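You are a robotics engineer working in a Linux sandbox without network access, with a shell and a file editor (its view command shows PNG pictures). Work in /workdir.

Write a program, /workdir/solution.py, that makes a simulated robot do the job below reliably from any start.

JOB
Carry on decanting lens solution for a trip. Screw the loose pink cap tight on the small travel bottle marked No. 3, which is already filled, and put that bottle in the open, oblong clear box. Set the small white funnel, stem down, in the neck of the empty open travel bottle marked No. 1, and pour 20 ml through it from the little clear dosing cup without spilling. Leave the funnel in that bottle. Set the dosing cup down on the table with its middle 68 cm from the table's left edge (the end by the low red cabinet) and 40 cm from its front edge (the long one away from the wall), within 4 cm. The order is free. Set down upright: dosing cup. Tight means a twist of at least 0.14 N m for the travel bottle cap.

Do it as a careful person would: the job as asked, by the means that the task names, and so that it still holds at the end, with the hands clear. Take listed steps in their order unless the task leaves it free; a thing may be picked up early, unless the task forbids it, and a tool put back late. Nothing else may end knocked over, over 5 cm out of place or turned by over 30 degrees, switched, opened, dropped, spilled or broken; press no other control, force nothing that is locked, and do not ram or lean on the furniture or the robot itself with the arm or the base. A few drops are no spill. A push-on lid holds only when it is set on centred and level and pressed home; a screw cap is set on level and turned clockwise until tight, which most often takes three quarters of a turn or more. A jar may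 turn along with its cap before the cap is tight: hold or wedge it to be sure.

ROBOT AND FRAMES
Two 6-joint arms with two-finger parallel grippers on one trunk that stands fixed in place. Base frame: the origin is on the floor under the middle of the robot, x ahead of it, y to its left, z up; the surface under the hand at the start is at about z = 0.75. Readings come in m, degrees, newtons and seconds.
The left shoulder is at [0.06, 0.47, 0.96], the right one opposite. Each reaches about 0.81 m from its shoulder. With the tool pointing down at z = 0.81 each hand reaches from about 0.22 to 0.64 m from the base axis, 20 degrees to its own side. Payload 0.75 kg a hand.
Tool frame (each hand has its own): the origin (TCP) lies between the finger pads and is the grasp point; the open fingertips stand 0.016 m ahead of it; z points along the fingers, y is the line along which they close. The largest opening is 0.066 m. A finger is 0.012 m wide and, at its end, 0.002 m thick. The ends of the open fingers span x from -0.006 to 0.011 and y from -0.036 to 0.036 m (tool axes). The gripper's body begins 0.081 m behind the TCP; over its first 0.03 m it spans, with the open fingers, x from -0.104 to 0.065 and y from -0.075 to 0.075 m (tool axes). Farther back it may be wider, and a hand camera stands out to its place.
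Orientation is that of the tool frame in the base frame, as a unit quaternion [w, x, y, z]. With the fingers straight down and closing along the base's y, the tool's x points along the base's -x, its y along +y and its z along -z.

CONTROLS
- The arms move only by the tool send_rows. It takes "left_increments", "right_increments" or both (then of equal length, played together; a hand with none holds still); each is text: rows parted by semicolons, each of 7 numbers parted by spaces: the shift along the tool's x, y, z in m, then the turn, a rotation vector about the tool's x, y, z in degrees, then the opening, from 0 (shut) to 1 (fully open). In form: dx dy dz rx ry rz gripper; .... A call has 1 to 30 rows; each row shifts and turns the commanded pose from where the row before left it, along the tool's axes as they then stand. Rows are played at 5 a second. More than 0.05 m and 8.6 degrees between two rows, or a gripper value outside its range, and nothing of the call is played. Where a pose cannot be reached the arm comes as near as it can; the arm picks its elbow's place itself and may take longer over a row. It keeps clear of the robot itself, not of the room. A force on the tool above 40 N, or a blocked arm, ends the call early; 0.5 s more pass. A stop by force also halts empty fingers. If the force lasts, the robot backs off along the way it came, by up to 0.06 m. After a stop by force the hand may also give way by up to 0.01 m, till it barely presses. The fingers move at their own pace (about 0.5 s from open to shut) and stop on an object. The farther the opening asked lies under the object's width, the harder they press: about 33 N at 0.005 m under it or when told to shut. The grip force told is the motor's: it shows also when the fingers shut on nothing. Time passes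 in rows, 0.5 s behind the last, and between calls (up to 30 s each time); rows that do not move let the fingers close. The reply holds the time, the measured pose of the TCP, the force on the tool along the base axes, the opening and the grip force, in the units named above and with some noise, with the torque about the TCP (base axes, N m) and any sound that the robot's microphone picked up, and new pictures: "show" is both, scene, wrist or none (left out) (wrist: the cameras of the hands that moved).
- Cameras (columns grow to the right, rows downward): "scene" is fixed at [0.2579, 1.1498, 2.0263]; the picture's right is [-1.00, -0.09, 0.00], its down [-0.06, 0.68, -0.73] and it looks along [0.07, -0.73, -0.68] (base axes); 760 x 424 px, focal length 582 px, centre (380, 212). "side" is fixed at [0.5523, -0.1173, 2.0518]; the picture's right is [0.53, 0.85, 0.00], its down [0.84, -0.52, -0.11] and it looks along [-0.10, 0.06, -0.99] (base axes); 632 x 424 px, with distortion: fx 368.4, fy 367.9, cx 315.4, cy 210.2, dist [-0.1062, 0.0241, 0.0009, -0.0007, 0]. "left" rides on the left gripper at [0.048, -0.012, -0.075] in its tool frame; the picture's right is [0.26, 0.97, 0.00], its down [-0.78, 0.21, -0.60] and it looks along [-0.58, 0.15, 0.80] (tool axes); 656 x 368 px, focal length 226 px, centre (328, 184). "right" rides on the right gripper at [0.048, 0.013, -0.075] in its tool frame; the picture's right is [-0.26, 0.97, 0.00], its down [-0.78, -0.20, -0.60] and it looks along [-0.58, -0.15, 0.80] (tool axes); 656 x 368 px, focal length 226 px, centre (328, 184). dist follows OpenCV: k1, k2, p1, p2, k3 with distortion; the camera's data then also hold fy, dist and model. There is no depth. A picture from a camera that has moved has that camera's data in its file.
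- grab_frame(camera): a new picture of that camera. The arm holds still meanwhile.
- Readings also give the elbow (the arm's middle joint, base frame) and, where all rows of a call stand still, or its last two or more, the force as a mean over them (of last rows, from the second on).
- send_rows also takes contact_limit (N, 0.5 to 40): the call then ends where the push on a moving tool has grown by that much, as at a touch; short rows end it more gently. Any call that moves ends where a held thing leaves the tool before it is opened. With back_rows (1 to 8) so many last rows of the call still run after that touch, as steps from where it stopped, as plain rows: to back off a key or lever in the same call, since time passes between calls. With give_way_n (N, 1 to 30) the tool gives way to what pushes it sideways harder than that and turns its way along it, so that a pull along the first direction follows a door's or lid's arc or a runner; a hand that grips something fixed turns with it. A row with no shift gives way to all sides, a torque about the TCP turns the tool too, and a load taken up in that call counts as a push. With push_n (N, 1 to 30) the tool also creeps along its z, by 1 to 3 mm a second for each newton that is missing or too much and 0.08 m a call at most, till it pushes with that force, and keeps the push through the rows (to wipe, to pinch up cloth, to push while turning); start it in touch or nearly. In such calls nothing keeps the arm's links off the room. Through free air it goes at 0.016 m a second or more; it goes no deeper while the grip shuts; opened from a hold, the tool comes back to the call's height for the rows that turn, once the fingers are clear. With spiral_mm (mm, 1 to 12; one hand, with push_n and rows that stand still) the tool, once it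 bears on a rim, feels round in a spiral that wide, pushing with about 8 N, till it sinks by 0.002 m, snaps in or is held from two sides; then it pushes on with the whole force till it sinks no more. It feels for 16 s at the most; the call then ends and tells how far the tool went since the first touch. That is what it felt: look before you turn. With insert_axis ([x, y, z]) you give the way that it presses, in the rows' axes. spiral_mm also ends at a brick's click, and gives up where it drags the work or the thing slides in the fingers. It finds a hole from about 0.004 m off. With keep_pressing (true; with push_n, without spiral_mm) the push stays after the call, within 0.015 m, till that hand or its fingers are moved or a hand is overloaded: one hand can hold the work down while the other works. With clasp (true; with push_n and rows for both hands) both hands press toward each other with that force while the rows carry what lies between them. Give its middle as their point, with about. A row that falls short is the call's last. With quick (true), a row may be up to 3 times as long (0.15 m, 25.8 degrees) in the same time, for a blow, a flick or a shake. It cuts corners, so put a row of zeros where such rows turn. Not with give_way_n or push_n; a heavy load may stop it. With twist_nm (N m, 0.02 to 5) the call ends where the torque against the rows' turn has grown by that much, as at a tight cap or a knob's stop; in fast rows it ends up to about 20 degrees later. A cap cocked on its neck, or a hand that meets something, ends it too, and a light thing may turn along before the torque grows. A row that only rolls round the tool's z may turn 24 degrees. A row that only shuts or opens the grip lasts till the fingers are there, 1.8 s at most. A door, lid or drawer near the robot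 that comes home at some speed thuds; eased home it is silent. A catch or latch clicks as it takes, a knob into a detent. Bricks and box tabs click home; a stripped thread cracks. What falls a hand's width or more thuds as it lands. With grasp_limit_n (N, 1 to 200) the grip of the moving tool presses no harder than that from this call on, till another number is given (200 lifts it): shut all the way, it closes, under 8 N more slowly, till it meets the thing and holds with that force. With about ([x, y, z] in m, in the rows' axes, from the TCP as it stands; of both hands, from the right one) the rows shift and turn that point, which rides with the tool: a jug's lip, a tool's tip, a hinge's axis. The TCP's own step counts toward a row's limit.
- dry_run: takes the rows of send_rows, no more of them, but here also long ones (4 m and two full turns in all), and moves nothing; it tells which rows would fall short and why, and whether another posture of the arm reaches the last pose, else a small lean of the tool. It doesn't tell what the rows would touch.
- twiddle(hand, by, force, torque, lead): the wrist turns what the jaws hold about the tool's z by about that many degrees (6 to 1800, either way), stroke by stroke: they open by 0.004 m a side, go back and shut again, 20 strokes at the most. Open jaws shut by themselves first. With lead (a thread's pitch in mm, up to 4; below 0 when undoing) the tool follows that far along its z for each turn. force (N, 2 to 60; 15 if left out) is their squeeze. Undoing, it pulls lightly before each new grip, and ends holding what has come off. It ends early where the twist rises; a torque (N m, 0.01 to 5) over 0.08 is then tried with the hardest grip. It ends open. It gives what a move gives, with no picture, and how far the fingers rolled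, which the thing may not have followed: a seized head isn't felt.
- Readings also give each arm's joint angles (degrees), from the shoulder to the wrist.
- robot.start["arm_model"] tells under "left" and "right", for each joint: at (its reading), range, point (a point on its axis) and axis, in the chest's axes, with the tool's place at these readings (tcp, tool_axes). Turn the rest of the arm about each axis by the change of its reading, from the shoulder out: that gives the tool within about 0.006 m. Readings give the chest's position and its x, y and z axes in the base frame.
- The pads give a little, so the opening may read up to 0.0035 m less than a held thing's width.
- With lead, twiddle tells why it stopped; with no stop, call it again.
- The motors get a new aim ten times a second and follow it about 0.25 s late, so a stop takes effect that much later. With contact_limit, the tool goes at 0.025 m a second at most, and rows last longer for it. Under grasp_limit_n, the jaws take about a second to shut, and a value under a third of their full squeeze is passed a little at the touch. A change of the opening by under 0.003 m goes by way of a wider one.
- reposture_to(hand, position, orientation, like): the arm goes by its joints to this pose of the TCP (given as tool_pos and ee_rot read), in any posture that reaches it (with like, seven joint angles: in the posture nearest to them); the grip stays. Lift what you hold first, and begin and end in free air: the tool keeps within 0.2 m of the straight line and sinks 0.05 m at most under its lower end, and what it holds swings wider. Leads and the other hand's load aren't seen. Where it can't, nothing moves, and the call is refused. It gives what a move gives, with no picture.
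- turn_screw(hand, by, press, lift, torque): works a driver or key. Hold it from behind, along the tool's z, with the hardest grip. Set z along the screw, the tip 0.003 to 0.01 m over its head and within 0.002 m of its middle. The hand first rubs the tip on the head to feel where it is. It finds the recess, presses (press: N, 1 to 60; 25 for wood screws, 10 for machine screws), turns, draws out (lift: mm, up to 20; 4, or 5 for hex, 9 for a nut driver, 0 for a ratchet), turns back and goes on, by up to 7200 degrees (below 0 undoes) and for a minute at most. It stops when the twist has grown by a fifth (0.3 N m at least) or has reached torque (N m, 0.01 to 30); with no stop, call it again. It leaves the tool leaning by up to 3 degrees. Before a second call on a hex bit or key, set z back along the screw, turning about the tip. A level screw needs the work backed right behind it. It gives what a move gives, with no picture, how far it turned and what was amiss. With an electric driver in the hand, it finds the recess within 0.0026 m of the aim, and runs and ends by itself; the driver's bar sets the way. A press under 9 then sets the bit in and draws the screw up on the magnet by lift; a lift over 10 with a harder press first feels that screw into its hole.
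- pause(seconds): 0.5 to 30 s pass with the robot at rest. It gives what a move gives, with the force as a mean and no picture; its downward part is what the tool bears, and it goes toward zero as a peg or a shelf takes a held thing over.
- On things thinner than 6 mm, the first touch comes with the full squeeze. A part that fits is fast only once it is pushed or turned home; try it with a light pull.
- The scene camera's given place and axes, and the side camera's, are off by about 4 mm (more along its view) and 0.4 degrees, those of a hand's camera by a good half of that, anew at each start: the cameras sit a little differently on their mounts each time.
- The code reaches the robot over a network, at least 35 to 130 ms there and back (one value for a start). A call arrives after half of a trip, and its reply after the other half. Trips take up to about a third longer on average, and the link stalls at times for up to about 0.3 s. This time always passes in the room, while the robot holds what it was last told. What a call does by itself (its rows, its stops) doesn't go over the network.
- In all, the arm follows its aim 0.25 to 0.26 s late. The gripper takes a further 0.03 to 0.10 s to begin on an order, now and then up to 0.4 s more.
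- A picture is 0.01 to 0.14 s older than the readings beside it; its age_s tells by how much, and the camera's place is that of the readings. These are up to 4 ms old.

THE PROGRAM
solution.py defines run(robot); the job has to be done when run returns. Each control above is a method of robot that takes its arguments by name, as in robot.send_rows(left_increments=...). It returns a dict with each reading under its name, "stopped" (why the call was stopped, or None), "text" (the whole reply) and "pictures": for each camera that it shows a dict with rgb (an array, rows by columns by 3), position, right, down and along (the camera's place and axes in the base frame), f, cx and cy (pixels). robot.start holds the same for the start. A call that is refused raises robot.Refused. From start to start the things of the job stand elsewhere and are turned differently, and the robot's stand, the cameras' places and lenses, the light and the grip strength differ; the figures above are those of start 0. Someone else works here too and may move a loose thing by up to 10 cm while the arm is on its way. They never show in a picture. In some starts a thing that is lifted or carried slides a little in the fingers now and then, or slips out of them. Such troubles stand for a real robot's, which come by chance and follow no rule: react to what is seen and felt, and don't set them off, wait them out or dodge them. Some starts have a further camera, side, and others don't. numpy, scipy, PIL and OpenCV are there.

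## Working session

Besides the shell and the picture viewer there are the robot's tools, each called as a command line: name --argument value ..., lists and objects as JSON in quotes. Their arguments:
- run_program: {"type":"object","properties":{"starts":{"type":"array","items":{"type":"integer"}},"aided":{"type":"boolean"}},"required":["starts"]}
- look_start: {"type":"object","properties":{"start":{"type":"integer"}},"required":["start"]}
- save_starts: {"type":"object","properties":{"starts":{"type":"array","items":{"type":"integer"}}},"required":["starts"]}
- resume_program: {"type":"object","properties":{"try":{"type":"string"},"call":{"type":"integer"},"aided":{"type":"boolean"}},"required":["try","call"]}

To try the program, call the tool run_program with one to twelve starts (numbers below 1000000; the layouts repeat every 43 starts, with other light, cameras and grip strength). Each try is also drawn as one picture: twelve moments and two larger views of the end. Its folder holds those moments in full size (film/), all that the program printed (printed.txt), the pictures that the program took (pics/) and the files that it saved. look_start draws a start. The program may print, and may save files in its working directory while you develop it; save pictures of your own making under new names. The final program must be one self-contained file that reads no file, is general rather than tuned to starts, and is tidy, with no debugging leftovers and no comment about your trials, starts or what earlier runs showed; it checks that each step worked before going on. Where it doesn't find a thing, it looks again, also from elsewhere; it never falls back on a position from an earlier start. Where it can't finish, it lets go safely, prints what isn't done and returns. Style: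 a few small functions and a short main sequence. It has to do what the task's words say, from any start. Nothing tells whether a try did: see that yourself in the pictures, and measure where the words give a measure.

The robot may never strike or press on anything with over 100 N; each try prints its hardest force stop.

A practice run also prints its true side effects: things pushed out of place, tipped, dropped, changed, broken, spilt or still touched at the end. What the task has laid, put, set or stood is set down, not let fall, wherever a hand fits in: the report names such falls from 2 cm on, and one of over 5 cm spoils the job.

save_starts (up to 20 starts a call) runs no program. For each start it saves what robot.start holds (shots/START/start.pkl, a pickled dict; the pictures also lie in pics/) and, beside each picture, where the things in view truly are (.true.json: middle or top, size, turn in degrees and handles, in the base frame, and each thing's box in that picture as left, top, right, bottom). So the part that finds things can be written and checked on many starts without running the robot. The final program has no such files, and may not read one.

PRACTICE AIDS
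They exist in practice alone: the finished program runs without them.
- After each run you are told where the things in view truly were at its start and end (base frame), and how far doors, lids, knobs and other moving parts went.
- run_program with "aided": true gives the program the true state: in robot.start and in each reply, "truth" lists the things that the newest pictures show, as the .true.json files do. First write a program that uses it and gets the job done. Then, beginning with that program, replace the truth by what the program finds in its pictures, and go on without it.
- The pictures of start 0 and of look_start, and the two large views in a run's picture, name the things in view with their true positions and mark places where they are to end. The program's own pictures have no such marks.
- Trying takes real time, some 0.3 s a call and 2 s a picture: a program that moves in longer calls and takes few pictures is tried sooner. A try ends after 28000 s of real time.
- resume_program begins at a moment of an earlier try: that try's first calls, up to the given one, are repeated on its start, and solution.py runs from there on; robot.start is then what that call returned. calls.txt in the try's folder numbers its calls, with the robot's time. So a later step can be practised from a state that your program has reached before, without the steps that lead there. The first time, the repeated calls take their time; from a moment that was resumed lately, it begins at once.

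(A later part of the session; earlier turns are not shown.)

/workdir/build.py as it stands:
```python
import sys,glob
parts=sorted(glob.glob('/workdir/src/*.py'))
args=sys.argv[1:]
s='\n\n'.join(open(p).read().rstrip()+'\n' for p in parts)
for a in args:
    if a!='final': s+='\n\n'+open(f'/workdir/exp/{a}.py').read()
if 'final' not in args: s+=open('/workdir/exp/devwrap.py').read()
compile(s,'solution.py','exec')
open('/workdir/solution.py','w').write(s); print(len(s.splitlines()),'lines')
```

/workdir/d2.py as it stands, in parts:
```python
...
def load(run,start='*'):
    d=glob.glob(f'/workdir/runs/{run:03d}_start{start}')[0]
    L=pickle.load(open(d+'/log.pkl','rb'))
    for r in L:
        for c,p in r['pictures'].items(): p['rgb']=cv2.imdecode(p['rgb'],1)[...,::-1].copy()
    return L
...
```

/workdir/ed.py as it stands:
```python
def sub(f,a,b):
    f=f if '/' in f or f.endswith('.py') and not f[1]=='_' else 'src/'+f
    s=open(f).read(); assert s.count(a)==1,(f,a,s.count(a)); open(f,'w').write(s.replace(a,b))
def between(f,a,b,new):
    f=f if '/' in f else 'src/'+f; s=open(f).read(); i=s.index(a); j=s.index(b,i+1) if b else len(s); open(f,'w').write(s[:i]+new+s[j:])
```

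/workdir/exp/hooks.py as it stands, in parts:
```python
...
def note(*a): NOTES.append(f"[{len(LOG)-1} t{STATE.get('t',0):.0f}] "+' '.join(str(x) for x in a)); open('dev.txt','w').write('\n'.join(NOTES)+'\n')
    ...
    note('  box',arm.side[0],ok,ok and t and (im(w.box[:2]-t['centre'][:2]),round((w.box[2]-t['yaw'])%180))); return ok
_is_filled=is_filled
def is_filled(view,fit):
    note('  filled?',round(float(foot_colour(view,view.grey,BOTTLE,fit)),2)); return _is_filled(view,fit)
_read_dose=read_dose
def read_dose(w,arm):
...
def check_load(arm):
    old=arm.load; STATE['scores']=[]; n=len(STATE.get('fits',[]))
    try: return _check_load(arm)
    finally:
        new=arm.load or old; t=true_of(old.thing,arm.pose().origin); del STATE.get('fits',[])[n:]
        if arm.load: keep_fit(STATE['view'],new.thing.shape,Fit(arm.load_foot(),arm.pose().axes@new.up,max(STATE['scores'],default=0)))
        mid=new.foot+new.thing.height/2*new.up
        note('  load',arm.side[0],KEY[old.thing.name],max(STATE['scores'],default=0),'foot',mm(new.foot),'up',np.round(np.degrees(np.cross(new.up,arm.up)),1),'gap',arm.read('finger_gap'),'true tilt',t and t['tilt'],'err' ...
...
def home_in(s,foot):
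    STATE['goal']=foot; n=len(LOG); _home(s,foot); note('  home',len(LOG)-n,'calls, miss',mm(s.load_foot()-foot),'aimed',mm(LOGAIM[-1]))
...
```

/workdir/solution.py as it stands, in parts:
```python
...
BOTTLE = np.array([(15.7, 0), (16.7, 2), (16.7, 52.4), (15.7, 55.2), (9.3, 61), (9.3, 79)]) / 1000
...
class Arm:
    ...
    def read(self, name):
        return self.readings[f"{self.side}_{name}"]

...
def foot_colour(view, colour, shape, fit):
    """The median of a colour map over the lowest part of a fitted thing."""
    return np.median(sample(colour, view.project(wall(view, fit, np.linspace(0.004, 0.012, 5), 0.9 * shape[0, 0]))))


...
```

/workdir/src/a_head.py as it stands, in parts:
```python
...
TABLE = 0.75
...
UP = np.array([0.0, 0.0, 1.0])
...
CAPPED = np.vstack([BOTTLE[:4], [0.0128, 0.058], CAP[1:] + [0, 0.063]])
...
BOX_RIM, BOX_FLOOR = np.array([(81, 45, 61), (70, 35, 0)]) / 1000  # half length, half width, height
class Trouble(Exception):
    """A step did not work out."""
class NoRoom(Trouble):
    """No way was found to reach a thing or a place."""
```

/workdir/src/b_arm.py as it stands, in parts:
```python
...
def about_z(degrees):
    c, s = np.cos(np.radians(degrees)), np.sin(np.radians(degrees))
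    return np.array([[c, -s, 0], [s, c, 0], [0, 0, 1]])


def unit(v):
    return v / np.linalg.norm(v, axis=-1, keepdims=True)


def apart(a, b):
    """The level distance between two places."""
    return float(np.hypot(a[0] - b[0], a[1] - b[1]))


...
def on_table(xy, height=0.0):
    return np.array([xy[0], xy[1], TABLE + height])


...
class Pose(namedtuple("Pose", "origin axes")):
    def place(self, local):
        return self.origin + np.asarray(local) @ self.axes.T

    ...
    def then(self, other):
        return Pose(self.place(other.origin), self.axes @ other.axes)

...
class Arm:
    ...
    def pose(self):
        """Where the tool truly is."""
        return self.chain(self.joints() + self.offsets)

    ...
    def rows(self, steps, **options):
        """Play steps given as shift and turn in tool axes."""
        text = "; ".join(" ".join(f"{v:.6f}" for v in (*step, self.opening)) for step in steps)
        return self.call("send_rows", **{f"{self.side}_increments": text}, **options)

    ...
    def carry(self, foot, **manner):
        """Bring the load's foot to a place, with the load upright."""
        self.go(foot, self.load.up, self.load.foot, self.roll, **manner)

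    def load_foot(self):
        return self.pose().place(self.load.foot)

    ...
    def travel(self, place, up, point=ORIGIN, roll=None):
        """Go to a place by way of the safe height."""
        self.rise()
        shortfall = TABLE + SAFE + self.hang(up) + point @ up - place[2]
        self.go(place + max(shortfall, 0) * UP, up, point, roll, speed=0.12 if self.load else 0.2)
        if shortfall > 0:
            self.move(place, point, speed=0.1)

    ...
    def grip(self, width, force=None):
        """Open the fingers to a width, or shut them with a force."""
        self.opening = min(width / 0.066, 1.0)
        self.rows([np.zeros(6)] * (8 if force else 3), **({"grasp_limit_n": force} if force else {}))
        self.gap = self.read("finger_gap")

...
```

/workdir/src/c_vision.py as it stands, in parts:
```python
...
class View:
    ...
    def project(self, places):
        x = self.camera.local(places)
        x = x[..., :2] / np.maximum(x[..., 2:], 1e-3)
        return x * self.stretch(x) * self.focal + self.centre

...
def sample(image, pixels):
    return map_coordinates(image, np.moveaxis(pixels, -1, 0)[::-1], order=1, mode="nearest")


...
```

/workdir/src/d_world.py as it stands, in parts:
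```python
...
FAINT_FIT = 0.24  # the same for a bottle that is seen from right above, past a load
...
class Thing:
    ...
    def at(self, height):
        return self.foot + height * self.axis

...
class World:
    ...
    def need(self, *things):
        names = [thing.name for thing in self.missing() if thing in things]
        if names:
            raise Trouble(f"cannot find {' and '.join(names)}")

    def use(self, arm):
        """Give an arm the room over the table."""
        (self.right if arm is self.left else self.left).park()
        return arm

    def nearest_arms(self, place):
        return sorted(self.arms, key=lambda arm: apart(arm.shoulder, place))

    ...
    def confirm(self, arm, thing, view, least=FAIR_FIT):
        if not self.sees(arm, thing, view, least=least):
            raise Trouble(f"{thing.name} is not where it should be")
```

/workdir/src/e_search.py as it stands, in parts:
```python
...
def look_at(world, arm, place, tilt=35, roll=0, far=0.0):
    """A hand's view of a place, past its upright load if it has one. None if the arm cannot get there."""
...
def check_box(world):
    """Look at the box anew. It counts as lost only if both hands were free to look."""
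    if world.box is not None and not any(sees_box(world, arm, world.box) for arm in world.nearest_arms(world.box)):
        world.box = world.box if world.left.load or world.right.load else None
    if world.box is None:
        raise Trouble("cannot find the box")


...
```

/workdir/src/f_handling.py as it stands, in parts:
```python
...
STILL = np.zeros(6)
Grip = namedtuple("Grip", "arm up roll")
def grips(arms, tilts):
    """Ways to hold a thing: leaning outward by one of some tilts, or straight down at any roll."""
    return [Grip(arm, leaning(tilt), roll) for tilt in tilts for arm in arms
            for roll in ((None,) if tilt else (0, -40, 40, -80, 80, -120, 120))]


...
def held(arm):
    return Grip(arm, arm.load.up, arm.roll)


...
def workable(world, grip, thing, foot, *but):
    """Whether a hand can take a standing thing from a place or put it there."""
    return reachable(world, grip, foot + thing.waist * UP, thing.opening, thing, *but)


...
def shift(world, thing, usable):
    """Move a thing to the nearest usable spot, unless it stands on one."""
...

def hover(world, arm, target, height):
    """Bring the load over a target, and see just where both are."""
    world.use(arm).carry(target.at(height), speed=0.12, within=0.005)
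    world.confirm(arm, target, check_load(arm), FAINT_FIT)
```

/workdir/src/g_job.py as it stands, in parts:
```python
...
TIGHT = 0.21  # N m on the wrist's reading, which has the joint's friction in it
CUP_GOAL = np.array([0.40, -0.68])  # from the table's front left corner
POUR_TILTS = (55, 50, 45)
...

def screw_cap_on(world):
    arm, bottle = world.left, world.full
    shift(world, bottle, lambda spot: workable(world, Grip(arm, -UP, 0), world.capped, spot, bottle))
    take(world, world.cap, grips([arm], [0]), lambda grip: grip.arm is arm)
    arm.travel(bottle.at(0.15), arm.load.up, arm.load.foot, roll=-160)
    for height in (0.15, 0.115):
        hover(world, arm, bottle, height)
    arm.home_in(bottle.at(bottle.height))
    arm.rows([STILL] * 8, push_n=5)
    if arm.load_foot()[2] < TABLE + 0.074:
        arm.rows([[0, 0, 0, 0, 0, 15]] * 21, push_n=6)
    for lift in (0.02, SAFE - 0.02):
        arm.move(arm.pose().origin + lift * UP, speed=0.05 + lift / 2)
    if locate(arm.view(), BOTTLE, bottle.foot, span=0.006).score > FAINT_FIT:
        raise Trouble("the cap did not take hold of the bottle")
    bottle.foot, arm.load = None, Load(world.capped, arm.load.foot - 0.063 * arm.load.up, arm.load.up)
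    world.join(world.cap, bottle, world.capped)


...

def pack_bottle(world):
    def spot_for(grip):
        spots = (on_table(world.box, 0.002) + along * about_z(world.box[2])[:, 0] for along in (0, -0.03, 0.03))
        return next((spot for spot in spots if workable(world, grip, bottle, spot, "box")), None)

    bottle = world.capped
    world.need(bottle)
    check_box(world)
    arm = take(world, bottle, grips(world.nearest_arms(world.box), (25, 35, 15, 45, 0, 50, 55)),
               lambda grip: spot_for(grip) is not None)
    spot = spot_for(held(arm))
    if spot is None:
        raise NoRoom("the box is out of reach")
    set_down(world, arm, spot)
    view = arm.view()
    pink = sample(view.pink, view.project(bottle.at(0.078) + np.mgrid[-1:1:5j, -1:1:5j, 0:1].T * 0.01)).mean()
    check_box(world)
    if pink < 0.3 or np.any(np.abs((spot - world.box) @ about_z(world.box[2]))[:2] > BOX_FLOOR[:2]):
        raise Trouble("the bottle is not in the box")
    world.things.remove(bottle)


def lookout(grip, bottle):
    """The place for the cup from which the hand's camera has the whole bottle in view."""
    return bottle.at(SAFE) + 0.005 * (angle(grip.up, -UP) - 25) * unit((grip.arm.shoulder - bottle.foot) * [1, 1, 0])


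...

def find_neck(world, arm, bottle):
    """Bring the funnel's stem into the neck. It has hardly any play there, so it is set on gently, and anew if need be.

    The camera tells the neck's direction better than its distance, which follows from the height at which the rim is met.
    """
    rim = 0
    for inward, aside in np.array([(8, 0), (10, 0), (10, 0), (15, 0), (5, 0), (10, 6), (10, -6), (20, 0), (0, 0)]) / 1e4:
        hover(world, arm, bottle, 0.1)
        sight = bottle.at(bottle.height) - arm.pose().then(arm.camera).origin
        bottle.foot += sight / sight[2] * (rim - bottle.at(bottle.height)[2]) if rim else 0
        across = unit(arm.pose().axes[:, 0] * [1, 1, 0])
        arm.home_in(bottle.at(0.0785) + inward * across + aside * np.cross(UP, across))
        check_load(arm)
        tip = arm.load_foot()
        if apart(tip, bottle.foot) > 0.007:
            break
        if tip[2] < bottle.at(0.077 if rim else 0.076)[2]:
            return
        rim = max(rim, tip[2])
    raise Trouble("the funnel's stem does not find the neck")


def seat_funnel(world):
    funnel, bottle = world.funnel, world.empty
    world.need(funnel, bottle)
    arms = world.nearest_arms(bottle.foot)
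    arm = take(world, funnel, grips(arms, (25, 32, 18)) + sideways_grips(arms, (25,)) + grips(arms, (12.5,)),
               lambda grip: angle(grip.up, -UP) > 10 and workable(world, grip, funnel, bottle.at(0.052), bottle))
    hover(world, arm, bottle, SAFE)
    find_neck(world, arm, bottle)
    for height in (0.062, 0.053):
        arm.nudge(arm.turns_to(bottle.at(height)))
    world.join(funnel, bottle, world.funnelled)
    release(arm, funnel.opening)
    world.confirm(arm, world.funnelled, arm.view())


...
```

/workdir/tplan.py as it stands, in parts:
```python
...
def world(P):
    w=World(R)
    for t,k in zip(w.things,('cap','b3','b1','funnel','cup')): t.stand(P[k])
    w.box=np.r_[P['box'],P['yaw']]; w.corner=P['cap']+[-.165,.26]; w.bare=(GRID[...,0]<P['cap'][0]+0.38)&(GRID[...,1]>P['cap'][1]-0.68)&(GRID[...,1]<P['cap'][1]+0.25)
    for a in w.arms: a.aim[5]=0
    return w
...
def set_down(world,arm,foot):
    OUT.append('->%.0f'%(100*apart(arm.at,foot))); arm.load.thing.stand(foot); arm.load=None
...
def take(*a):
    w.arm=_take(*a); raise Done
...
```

```bash
cd /workdir && sed -i -E "s/^sub\('([a-g]_[a-z]+)'/sub('\1.py'/" p9.py && python3 p9.py && cat > p10.py <<'EOF'
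from ed import *
between('f_handling.py','def hover(',None,'''def hover(world, arm, target, height):
    """Bring the load over a target, and see just where both are."""
    world.use(arm).carry(target.at(height), speed=0.12, within=0.005)
    world.confirm(arm, target, check_load(arm), FAINT_FIT)


def goes_at_neck(world, arm, bottle, height, shifts):
    """Set the load gently on a bottle's neck, where it has hardly any play, anew for each shift of the aim (mm).

    The camera tells the neck's direction better than its distance, which follows from the height at which the rim is met.
    """
    rim = 0
    for inward, aside in np.array(shifts) / 1000:
        hover(world, arm, bottle, height)
        sight = bottle.at(bottle.height) - arm.pose().then(arm.camera).origin
        bottle.foot += sight / sight[2] * (rim - bottle.at(bottle.height)[2]) if rim else 0
        across = unit(arm.pose().axes[:, 0] * [1, 1, 0])
        arm.home_in(bottle.at(0.0785) + inward * across + aside * np.cross(UP, across))
        yield bool(rim)
        rim = max(rim, arm.load_foot()[2])
''')
between('g_job.py','def screw_cap_on(','    for lift in (0.02','''def put_cap_on(world, arm, bottle):
    shifts = [(0, 0), (0, 0), (0, 1.5), (0, -1.5), (1.5, 0), (-1.5, 0)]
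    for _ in goes_at_neck(world, arm, bottle, 0.115, shifts):
        arm.rows([STILL] * 8, push_n=5)
        if arm.load_foot()[2] < TABLE + 0.074:
            return
    raise Trouble("the cap does not go over the neck")


def screw_cap_on(world):
    arm, bottle = world.left, world.full
    shift(world, bottle, lambda spot: workable(world, Grip(arm, -UP, 0), world.capped, spot, bottle))
    take(world, world.cap, grips([arm], [0]), lambda grip: grip.arm is arm)
    arm.travel(bottle.at(0.15), arm.load.up, arm.load.foot, roll=-160)
    hover(world, arm, bottle, 0.15)
    put_cap_on(world, arm, bottle)
    arm.rows([[0, 0, 0, 0, 0, 15]] * 21, push_n=6)
''')
between('g_job.py','def find_neck(','def seat_funnel(','''def put_stem_in(world, arm, bottle):
    shifts = [(0.8, 0), (1, 0), (1, 0), (1.5, 0), (0.5, 0), (1, 0.6), (1, -0.6), (2, 0), (0, 0)]
    for rim_known in goes_at_neck(world, arm, bottle, 0.1, shifts):
        check_load(arm)
        if apart(arm.load_foot(), bottle.foot) > 0.007:
            break
        if arm.load_foot()[2] < bottle.at(0.077 if rim_known else 0.076)[2]:
            return
    raise Trouble("the funnel's stem does not find the neck")


''')
sub('g_job.py',"    find_neck(world, arm, bottle)\n","    put_stem_in(world, arm, bottle)\n")
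between('g_job.py','def pack_bottle(','def lookout(','''def cap_in_box(world, arm):
    """Whether a hand sees something pink in the box, or right over it."""
    view = look_at(world, arm, on_table(world.box), 15, far=0.25)
    inside = Pose(on_table(world.box), about_z(world.box[2])).place(np.mgrid[-1:1:29j, -1:1:15j, 0:1:9j].T * BOX_SPACE)
    return view and sample(view.pink, view.project(inside)).mean() > 0.004


def pack_bottle(world):
    def spot_for(grip):
        spots = (on_table(world.box, 0.002) + along * about_z(world.box[2])[:, 0] for along in (0, -0.03, 0.03))
        return next((spot for spot in spots if workable(world, grip, bottle, spot, "box")), None)

    bottle = world.capped
    world.need(bottle)
    check_box(world)
    arm = take(world, bottle, grips(world.nearest_arms(world.box), (25, 35, 15, 45, 0, 50, 55)),
               lambda grip: spot_for(grip) is not None)
    spot = spot_for(held(arm))
    if spot is None:
        raise NoRoom("the box is out of reach")
    set_down(world, arm, spot)
    check_box(world)
    beside = np.any(np.abs((spot - world.box) @ about_z(world.box[2]))[:2] > BOX_SPACE[:2])
    if beside or not any(cap_in_box(world, arm) for arm in world.nearest_arms(world.box)):
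        raise Trouble("the bottle is not in the box")
    world.things.remove(bottle)


''')
sub('g_job.py','''CUP_GOAL =''','''BOX_SPACE = BOX_FLOOR + CAPPED[-1, 1] * UP
CUP_GOAL =''')
EOF
python3 p10.py && timeout 200 python3 tplan.py 2>&1 | cut -c1-160 > tp_new.txt; grep -c . tp_new.txt; grep -E "TROUBLE|RELAX|Error" tp_new.txt; grep -n "find_neck" exp/hooks.py exp/devwrap.py exp/state.py exp/common.py; sed -n 50,90p exp/devwrap.py; cat exp/state.py | head -30
```

```text
32
23 cap:l0 | ->13 bot:l25 | RELAX RELAX cup:r0/40 ->6 fun:r25 | cup:r55 | room 7 | 13s
      arms={a.side:dict(offsets=a.offsets.tolist(),camera=[a.camera.origin.tolist(),a.camera.axes.tolist()],aim=a.aim.tolist(),opening=a.opening,gap=a.gap,up=a.up.tolist(),roll=None if a.roll is None else float(a.roll),synced=a.synced,
         load=a.load and (nm[id(a.load.thing)],a.load.foot.tolist(),a.load.up.tolist())) for a in w.arms},cams=list(w.robot.start['pictures']))
def revive(robot,S):
    dummy=dict(position=[0,0,0],right=[1,0,0],down=[0,1,0],along=[0,0,1])
    robot.start=dict(robot.start,pictures={c:dummy for c in S['cams']}); w=World(robot); marks=[]
    for _,g,xy in S['marks']: marks.append(Mark(g)); marks[-1].xy=np.array(xy)
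    for n,(f,m) in S['feet'].items(): t=getattr(w,n); t.foot=f and np.array(f); t.mark=None if m is None else marks[m]
    w.things=[getattr(w,n) for n in S['things']]; w.box=S['box'] and np.array(S['box']); w.corner=S['corner'] and np.array(S['corner'])
    w.bare=S['bare'] and cv2.imdecode(np.frombuffer(S['bare'],np.uint8),0)>0
    w.sightings=[Sighting(getattr(w,a),np.array(q),marks[m],(np.array(p),h)) for a,q,m,p,h in S['sightings']]
    for a in w.arms:
        d=S['arms'][a.side]; a.offsets,a.aim,a.up=(np.array(d[k]) for k in ('offsets','aim','up')); a.camera=Pose(*map(np.array,d['camera']))
        a.gap=d.get('gap'); a.opening,a.roll,a.synced=d['opening'],d['roll'],d['synced']; a.load=d['load'] and Load(getattr(w,d['load'][0]),*map(np.array,d['load'][1:]))
        a.forget_aim()
    return w
def dump():
    pickle.dump(LOG,open('log.pkl','wb'))
    F=STATE.get('fits',[])
    for k in range(0,len(F),24):
        f=F[k:k+24]; f=f+[np.zeros_like(f[0])]*(-len(f)%6)
        cv2.imwrite(f'fits{k//24}.jpg',cv2.resize(np.vstack([np.hstack(f[i:i+6]) for i in range(0,len(f),6)]),None,fx=.8,fy=.8,interpolation=cv2.INTER_AREA))
_init=World.__init__
def _winit(s,robot):
    _init(s,robot); STATE['world']=s
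World.__init__=_winit
def restore(robot,arms):
    pics=robot.start.setdefault('pictures',{}) or {}
    dummy=dict(position=[0,0,0],right=[1,0,0],down=[0,1,0],along=[0,0,1])
    robot.start=dict(robot.start,pictures={'left':dummy,'right':dummy,**pics})
    w=World(robot)
    for a in w.arms:
        d=arms.get(a.side,{})
        for k,v in d.items(): setattr(a,k,Pose(np.array(v[0]),np.array(v[1])) if k=='camera' else v if k=='opening' else np.array(v))
    return w
_run=run
def run(robot):
    try: _run(Logged(robot))
    except Trouble: pass
    except Exception: print(traceback.format_exc()[-900:])
    finally: dump()
SNAPS={822.1: {'things': ['funnelled', 'cup'], 'feet': {'cap': (None, 0), 'full': (None, 1), 'empty': ([0.4650401180659732, -0.018651200845640474, 0.7499592341206837], 2), 'funnel': (None, 3), 'cup': (None, 4), 'capped': ([0.528651461669376, 0.13795155354609615, 0.75], 5), 'funnelled': ([0.4653221826218316, -0.01791181494981786, 0.7510963627106034], 2)}, 'box': [0.5280778999789535, 0.14062533799453786, 89.80827315443673], 'corner': [0.1559999999999998, 0.4500000000000002], 'bare': b'\x89PNG\r\n\x1a\n\x00\x00\x00\rIHDR\x00\x00\x01Q\x00\x00\x00\xc5\x08\x00\x00\x00\x00\xc8\x9d\x9e\x7f\x00\x00\x04\x15IDATx\x01\xed\xc1\tb\xeaH\x10\x05\xc1\xcc\xfb\x1f\xfa\r\x8b?\x06\x9ba\x91J\x86n*Bie\x02(\x83\x0b\x07\xf2\x06\x02(C\x0b\xff\xc8\xeb\x05P\x06\x16\xce\xc8\xcb\x05P\x86\x13\x0c\xbf\x18\xf6\xe4u\xc2\x8e2\x9ap\x87\xbcH\xd8Q\x06\x13\xee\x92\x97\x08{\xcah\xc2=\xf2\x12aO\x19M\xb8K^ \x1c(\xe3\tw\xc8\x9f\x0b_\x94\xf1\x84;\xe4\x0f\x84=\xd9\x0b\'\xca\x88\xc2-\xb2\xbdp$\x10\xce(c\n\xffK\xb6\x16\xbe\x19.(\x83\n\xffG\xb6\x15nQF\x15\xae\x93\x8d\x85[\x94a\x85kdc\xe1&e\\\xe1\x9baO6\x17nR\xc6\x15N\xe4\xaf\x84\xdb\x94\x81\x85/\xf2W\xc2\x1d\xca\xc8\xc2\x81\xfc\x95p\x8f2\xb4\x80\xfc\x99p\x9f\xd2\x1e\x16\xeeS\xda\x13\xc25\xb2\x17\xf6\x94\xb6H8\x90oaGie\x02(\xadL\x00\xa5\x95\t\xa0\xb4:\x01\xa5\xd5\t(\xadN@iu\x02J\xab\x13PZ\x9d\x80\xd2\xea\x04\x94V\'\xa0\xb4BAi\x95\xa2\xb4RJ\xab\x14\xa5\x95RZ)\xa5X8\x92\xcf\xa4\x94\ng\xe4\x03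)\x95\xc29\xf9@J\xa1pA>\x90R(\xb2\x17\x8e\xe4\x03)[\x08;\xf2\x81\xa2l$\xc8\x07\x8a\xd2J)\xadR\x94V)J+\xa5\xb4RJ+\xa5\xb4JQZ)\xa5\x95RZ)\xa5\x95RZ)\xa5U\x8a\xd2J)\xad\x94\xd2J)\xad\x94\xd2J)\xad\x94\xd2J)\xad\x94\xd2J)\xad\x94\xd2J)\xadR\x94V((\xadPPZ)\xa5\x95RZ)\xa5\x95RZ)\xa5U\x8a\xd2J)\xad\x94\xd2J)\xef%\x1c\xc8\xa8\x94w\x12NdL\xca\x1b\t\xdfdL\xca\xfb\x08\xe7dH\xca\xbb\x08\x97dH\xca{\x08?\xc9\x90\x94w\x10~\x93!)\xaf\x17\xae\x92\x11)/\x17\xae\x93\x11)/\x17\xae\x911)/\x17~\x93Q)/\x17~\x92q)\xaf\x17\xfe\x91s\x91\xf1(/\x17\xfe\x913A\x082\x16\xe5\xe5\xc2\x91\x9c\tH\x00\x19\x8b\xf2zaG\xce\x05!\xec\xc8X\x94w\x15\xf6d0\xca\x9b\nG\xb2\\\xb8E\xb6\xa0\xbc\xa7\xf0E"O\n\x0f\x92r\xca\x9b\n\'\xf2\x9c\xf08)\xa6\xbc\xad\x08\x01\xe4)\xe1iRG\x99LXFj(S\tKI\re&a9)\xa1L$\xac#\xeb)\x93\x08%d%e\x0e\xa1\x8a\xac\xa2L!\x14\x92\x15\x94)\x84Z\xb2\x942\x85\xb0\x11y\x922\x83\xb0\x15y\x922\x83\xb0\x01YB\x99A\xd8\x80,\xa1\xcc lB\x9e\xa7\xcc lD\x9e\xa5L!lD\x9e\xa4L!\x94\x91\x9d\xf0E\x9e\xa4\xcc \xac\'%\x94\x19\x84\xd5\xa4\x862\x83\xb0\x9a\xd4Pf\x10V\x93\x1a\xca\x0c\xc2jRC\x99AXK\x8a(3\x08\xebH\x19e\x06a\x15\xa9\xa3\xcc \xac \x95\x94\x19\x84\x15\xa4\x922\x83\xb0\x82TRf\x10V\x90J\xca\x0c\xc2%!<J*)3\x08\xe7d\'<N\xea(3\x08g\xe4 <H*)S\x08_\xe4$<F*)S\x08\x07r.<D*)s\x08\xf2Sx\x88TR&\x16\x1e!\x95\x94\xa9\x85\xfb\xa4\x922\xb7p\x97TR&\x17\xee\x91J\xca\xf4\xc2mRI\x99_\xb8I*)\xf3\x0b7I\xa1(\xf3\x0b7I\xa1(\x1f \xdc"\x85\xa2|\x80p\x83T\x8a\xf2\x01\xc2OB8\x92JQ>A\xb8${aO*E\xf9\x08\xe1\x8c|\t;R)\xca\'\x0bH\xa9(\xadR\x94VJi\xa5\x94VJi\xa5\x94VJ9\x08\xc8^\xa4\xad\xa1\xec\x84\x03!H[C!\\\x90\xb6\x82\x86\x9f\xa4-\'\xd7H[J\xae\x91\xb6\x94\\#m)\xb9F\xdaRr\x85\xb4\xc5\xe47i\xcb\xc9o\xd2\x96\x93K\xd2\xd6\x91K\xd2\xd6\x91\x0b\xd2V\x92\x0b\xd2V\x92s\xd2\xd6\x92o\xd2V\x8b\x9cH[/r"m\xbd\xc8\x89\xb4\xf5"\xffH+\x10\xd93\xd2JD\xf6\xa4\x15\x89\x1cH\xab\x119\x90V#r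 \xadF\xe4@Z\x8d\xc8\x91\xb4\x12\x91#i%"G\xd2JD\x8e\xa4\x95\x88\x1cH\xab\x11\xa5U\x8a\xd2*Ei\x95\xa2\xb4JQZ\xa5(\xadR\xfe\x03\xc9_\xd7<\x19V\x82j\x00\x00\x00\x00IEND\xaeB`\x82', 'sightings': [('right', [40.031345001667546, 8.428495539200755, 120.55752805375063, 0.0036376170913384443, 16.136708597786413, -0.2], 4, [0.02196418257185368, -0.09723106289403019, 0.21178167661024536], 0.020499999999999963), ('left', [-46.29820505732566, -17.844793389899504, 150.77482584568656, 0.2000332400929789, 11.941238124916595, -0.1], 0, [0.0037321223966552287, -0.09781554146854496, 0.22340056076077683], 0.014466666666666628), ('left', [-27.708564396105245, -7.841779373508543, 140.8071958296273, 0.9989966568683548, 11.307704527738682, -1.1], 1, [0.0042105656758453965, -0.08158096590216576, 0.19488459197606614], 0.04159999999999997), ('left', [-61.119040708516145, -11.15894354792835, 144.29366065145373, -0.7022490648247717, 10.949584316323271, 0.8], 6, [0.0015105482031910124, -0.08514059287724468, 0.20767612193380575], 0.032950000000000035), ('left', [-49.56876472661776, 25.953490901445154, 92.29562229391549, 0.5042746280484616, 26.262777721046753, -0.7], 2, [-0.004231387665284383, -0.0805240518893544, 0.193991653626016], 0.04159999999999997), ('left', [-45.98899561790841, 13.625434237582526, 105.0441523216993, -0.09546188230895016, 61.162705684284255, -89.9], 0, [0.00624719615692816, -0.08799675090537182, 0.1943018094656587], 0.014466666666666628), ('left', [-45.98899561790841, 13.625434237582526, 105.0441523216993, -0.09546188230895016, 61.162705684284255, -89.9], 1, [-0.03968627195684604, 0.030296603535301732, 0.24871160582543736], 0.04159999999999997), ('left', [-45.671450108080215, 12.217850651401884, 106.36646994395197, -1.786796400399435, 60.135919716385516, 90.0], 0, [0.003431312733568401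, -0.08535740220225968, 0.2044451466697251], 0.014466666666666628), ('left', [-45.671450108080215, 12.217850651401884, 106.36646994395197, -1.786796400399435, 60.135919716385516, 90.0], 6, [-0.010204974526440265, 0.01749108323908468, 0.25440124521518587], 0.032950000000000035), ('left', [-61.68160575969901, -3.7519759296310538, 131.83440873418226, -0.19583376407880168, 25.630091132730072, -2.7], 0, [0.11570621832803225, -0.09306368856565661, 0.18542399393673475], 0.014466666666666628), ('left', [-61.68160575969901, -3.7519759296310538, 131.83440873418226, -0.19583376407880168, 25.630091132730072, -2.7], 6, [0.0029191951311340197, -0.07860213579529302, 0.19613878232578735], 0.032950000000000035), ('left', [-27.777629369995672, -2.9901747604280713, 130.8579300929086, -0.5947943569295028, 25.928415956876712, -2.3], 1, [0.0029464323338712524, -0.07132899317540567, 0.1923897860167766], 0.04159999999999997), ('left', [-50.43777676701324, 33.54116588934427, 76.25130559322663, -0.30941830571755297, 44.55392071767947, -3.5], 2, [0.0036571879172536434, -0.06666270431679708, 0.18869380145507086], 0.04159999999999997), ('left', [-50.43777676701324, 33.54116588934427, 76.25130559322663, -0.30941830571755297, 44.55392071767947, -3.5], 4, [-0.08301295998092725, -0.06918040896027017, 0.2458074841078609], 0.020499999999999963), ('right', [41.98614884972789, 40.41570454407158, 60.17694164426566, 0.9937894637990969, 78.96233750042407, -89.7], 4, [-0.0017061855926444056, -0.09004878269360722, 0.1861930383905179], 0.020499999999999963), ('right', [42.57503381488331, 40.51825923983848, 61.968786436297165, -2.509161607162697, 77.40181311298575, 89.4], 4, [0.003094837346161216, -0.07265890685040355, 0.184116845293171], 0.020499999999999963), ('right', [70.90531143915656, 28.08071314816555, 84.83777841817296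, -0.09897641652044001, 41.43036071356047, -5.2], 0, [-0.01788624649264266, -0.03935847057197076, 0.3007586640342373], 0.014466666666666628), ('right', [70.90531143915656, 28.08071314816555, 84.83777841817296, -0.09897641652044001, 41.43036071356047, -5.2], 6, [0.00279969463418421, -0.07876412919207573, 0.1972121175004211], 0.032950000000000035), ('right', [48.133959722234586, 29.18912444536459, 83.74496725636158, -0.015726076293180274, 41.23290832774373, -4.7], 2, [0.001755550123227461, -0.07015989127877542, 0.1849559122640829], 0.04159999999999997), ('right', [68.02198009299147, 38.607302931140225, 70.71553507448107, 0.40385310192015267, 34.80881540225502, -3.7], 0, [0.002949833398192719, -0.10072340619019482, 0.21486996144669815], 0.014466666666666628), ('right', [68.02198009299147, 38.607302931140225, 70.71553507448107, 0.40385310192015267, 34.80881540225502, -3.7], 1, [-0.03966481287429136, -0.025329398411592173, 0.3190435983156544], 0.04159999999999997), ('left', [-46.57608853362796, -10.118461159417457, 139.2550221309372, -0.1193176578468891, 24.43360904807655, -3.2], 0, [0.004269661499922489, -0.09206645359240245, 0.2115308669715655], 0.014466666666666628), ('left', [-45.71473605747984, 18.151229389543925, 109.89700622168976, -1.7054341067258898, 50.58024027244218, 0.0], 0, [0.0033384143565885266, -0.053273822985270454, 0.1553220127556973], 0.014466666666666628), ('left', [-27.000792554623764, 16.83515294350743, 94.44769614757872, -2.00023534559412, 67.96345395578075, -159.8], 1, [0.003949952763768358, -0.08420440949538757, 0.2029183999350751], 0.04159999999999997), ('left', [-26.97795888556708, 19.169675003784885, 98.11068374928833, -1.9901803571701713, 61.588568576145306, -160.1], 1, [0.004905698807854788, -0.06461679324333296, 0.17585170989227913], 0.04159999999999997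), ('left', [-28.852450718155186, -17.296726399088616, 149.93139148130422, 0.49387870759404134, 10.313710873460126, -2.4], 7, [-0.0010053998126505666, -0.07695298382739794, 0.20375898195337772], 0.048142857142857154), ('left', [-29.319805679341382, -7.3416728480348254, 136.04572788828108, -0.20498708478905953, 24.733915485605028, -2.6], 7, [0.00279029990135372, -0.06952080031527288, 0.18269243464309365], 0.048142857142857154), ('left', [-29.347322862021905, -3.3244321361541567, 132.68988453015282, -0.08846311836191476, 24.25231152633524, -2.6], 7, [0.007189009864548662, -0.07269691213232322, 0.16415398205488882], 0.048142857142857154), ('left', [-61.800962209382774, -3.497964474627627, 131.56833479687742, 0.09935910979800099, 25.558382447430137, -3.2], 6, [0.0037447608034568407, -0.07931590990218, 0.19435342479188678], 0.032950000000000035), ('left', [-61.28600613607519, 4.451682405065267, 128.88605650101675, -0.59770410661846, 20.25149885847491, -1.9], 6, [0.004831472683244584, -0.06443291380118991, 0.15937117966803913], 0.032950000000000035), ('right', [48.32911785672594, 19.642587188734396, 103.47434628923905, 0.6034736946676006, 20.64715268843626, -3.0], 2, [0.005306373758543277, -0.07537193705619752, 0.20390157624442407], 0.04159999999999997), ('right', [42.469979477003626, 8.05590471485224, 121.55679700351887, -0.19236834377168738, 14.531915611547912, -1.9], 4, [0.0008162589387170706, -0.09375520287839646, 0.21529029594718815], 0.020499999999999963), ('left', [-69.327143381275, -0.4462594033395556, 132.26689915225407, -0.40278672802831267, 11.435297215792735, -1.4], 8, [-0.008746409321303246, -0.10398235562500541, 0.2190120653128191], 0.01640417895988877), ('left', [-71.60346227468068, 8.14562012933435, 116.91640521963507, 0.09865359849025807, 28.775705088784367, -3.3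], 8, [0.007067013968483102, -0.08940040098037656, 0.20510431860010384], 0.01640417895988877), ('left', [-61.68667670730931, 41.09402994810405, 74.9576569204953, -21.49256660693598, 67.79227370799069, -121.6], 8, [0.0057504678083098336, -0.02984907783925045, 0.14931094017053617], 0.01640417895988877), ('left', [-41.77094924865653, -15.956641734491427, 148.44704831179308, 1.403048499881737, 10.32829335702625, -3.9], 9, [0.018616029219394092, -0.10972321945707528, 0.20053460500334278], 0.01640417895988877), ('left', [-41.15744250714878, -10.173943916227556, 139.01717353342116, 0.6105871626813688, 24.727653936720568, -4.1], 9, [0.0071132334051845145, -0.09216389120685256, 0.20613219305633168], 0.01640417895988877), ('left', [-25.69900230073144, 8.882211833040751, 127.9365001851103, -31.495022239803536, 34.82379292841031, -97.3], 9, [0.00586310253182854, -0.06696066453612834, 0.15160617539352966], 0.01640417895988877), ('left', [-40.194151222043175, -17.648641036709428, 150.19316104413195, 1.5003202693567101, 11.2494625939285, -3.6], 3, [0.0032342222996366724, -0.0855013326430654, 0.21125689308327875], 0.032950000000000035), ('left', [-40.06289925275511, -8.73528960035659, 137.00885010361895, 0.18395730424788892, 25.413292088878446, -3.3], 3, [0.002589052463408367, -0.08061603429753036, 0.19526085663625997], 0.032950000000000035), ('left', [-39.25749096860114, -1.6424100818403067, 141.2252909870185, -0.5970432752065684, 7.213684623436932, -1.4], 3, [0.004690523168250479, -0.06608605957788509, 0.15632036019867687], 0.032950000000000035), ('left', [-50.04032725529289, 38.61231883009217, 62.43716519425526, -0.10937764676283361, 46.425238095014514, 0.9], 2, [0.016926747780140573, -0.13078128675182552, 0.1493194488146883], 0.04159999999999997), ('left', [-50.08769140669797, 39.68539846461339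, 66.2280460909071, 0.0023052541764098495, 40.62478607936126, 5.6], 2, [0.009793990601619859, -0.10492701996475427, 0.13352822526554226], 0.04159999999999997), ('left', [-50.054888800833304, 39.02923127991678, 66.83409164377197, 0.10879609173899572, 40.34499434063252, 5.6], 2, [0.00923775429536641, -0.10765794584496713, 0.1349489771038265], 0.04159999999999997), ('left', [-50.20091977710405, 32.26919612519888, 78.38786973381667, 0.19921396535717315, 36.565667857180465, 5.7], 2, [0.004809522335935346, -0.0763765146053007, 0.16276072389250779], 0.05757500000000004), ('right', [41.90407738327765, 14.555852892953345, 107.08271508523728, -0.2994348996443047, 32.25759782387974, -3.7], 4, [0.0007859207267004786, -0.0885192877244047, 0.2056363916325279], 0.020499999999999963), ('right', [43.343948577561854, 23.86512740902711, 126.97178588896085, -0.30672632131584676, -22.48663491966976, 0.1], 4, [0.003353136723228715, -0.053327891382701796, 0.1521755264790912], 0.020499999999999963), ('right', [49.07110074611194, 11.007238229130431, 123.09598508472683, -0.39891141665669105, -5.301120474061314, -0.6], 2, [0.00773779177466144, -0.09367121280905262, 0.22015560489892763], 0.05757500000000004)], 'marks': [(0, [0.333654862391357, 0.18602000939344362], [0.32600837310286285, 0.1903470929365607]), (1, [0.4377449880708429, 0.27286182351794813], [0.432456787836597, 0.2730087143761483]), (2, [0.468043258455834, -0.019113463276028888], [0.46466361535121375, -0.019142823645251987]), (3, [0.35500000000000015, 0.22000000000000064], [0.3576321793544166, 0.21955011486849466]), (4, [0.4586943067269572, -0.107742996081323], [0.4537073213493612, -0.11833334764092612]), (5, [0.528651461669376, 0.13795155354609615], [0.528651461669376, 0.13795155354609615]), (6, [0.2614208220434715, 0.10099835847006892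], [0.25740022014245567, 0.10229472397143853]), (7, [0.4000000000000002, 0.2800000000000007], [0.3993266450312359, 0.2783056834816469]), (8, [0.2157014458460414, 0.002228813220684859], [0.21669722199950833, 0.00686119756069015]), (9, [0.3521563055431622, 0.21747232827905003], [0.3505109664170022, 0.2213290472635089])], 'arms': {'left': {'offsets': [-0.7452277016981438, 0.2459884420502447, -0.16313786637627903, 1.8744928145031778, 1.2847436713290783, -0.5352945432014506], 'camera': [[0.04903046312134468, -0.016675801275501778, -0.0776996940425498], [[0.2561381908452288, -0.7751220632484187, -0.577516230194245], [0.9666509211269718, 0.20437058233544164, 0.1543783597410065], [-0.0017302817429564238, -0.5978455838604034, 0.8016100647483811]]], 'aim': [0.7706026347928241, -19.4063906600868, 115.290741316906, -1.8722946518050338, 80.2577656028495, 0.0], 'opening': 1.0, 'gap': 0.066, 'up': [-0.0, -0.0, -1.0], 'roll': 0.0, 'synced': True, 'load': None}, 'right': {'offsets': [-1.2914955947930624, -0.2428061363936724, 0.6445238770192406, 3.429391544619067, 0.9757211466510655, -2.3993335565993714], 'camera': [[0.050391924794347294, 0.012442671595553293, -0.07832506504761781], [[-0.25637649538719376, -0.7746288939864527, -0.5781121292905699], [0.9666426644080948, -0.20571341963637527, -0.15281930138934166], [-0.0005118193035892485, -0.5979981484777639, 0.8015621479897843]]], 'aim': [49.452363249753304, 29.37998203708416, 91.59739702551205, 0.0, 7.1415023167189675, -1.4024541060600195], 'opening': 0.0, 'gap': 0.0333, 'up': [-0.7623243543378029, 0.0, -0.6471951628245162], 'roll': None, 'synced': True, 'load': ('cup', [0.01716150123551707, 0.0, 0.017145113809533926], [-0.7623243543378029, 0.0, -0.6471951628245162])}}, 'cams': ['scene', 'right', 'left', 'side']}}
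def snap_of(robot): return SNAPS[min(SNAPS,key=lambda t:abs(t-robot.start["t"]))]
```

```bash
cd /workdir && python3 - <<'EOF'
from ed import *
sub('exp/hooks.py',"""_is_filled=is_filled
def is_filled(view,fit):
    note('  filled?',round(float(foot_colour(view,view.grey,BOTTLE,fit)),2)); return _is_filled(view,fit)
""","""_sort_out=sort_out
def sort_out(w):
    note('  votes',np.array(w.full.mark.filled,int),np.array(w.empty.mark.filled,int)); _sort_out(w)
_cap_in_box=cap_in_box
def cap_in_box(w,arm):
    ok=_cap_in_box(w,arm); v=STATE['view']
    inside=Pose(on_table(w.box),about_z(w.box[2])).place(np.mgrid[-1:1:29j,-1:1:15j,0:1:9j].T*BOX_SPACE)
    note('  pink',ok,round(float(sample(v.pink,v.project(inside)).mean()),3)); return ok
""")
EOF
python3 build.py common hooks && python3 -c "import ast;ast.parse(open('solution.py').read())"
```

```text
1656 lines
```

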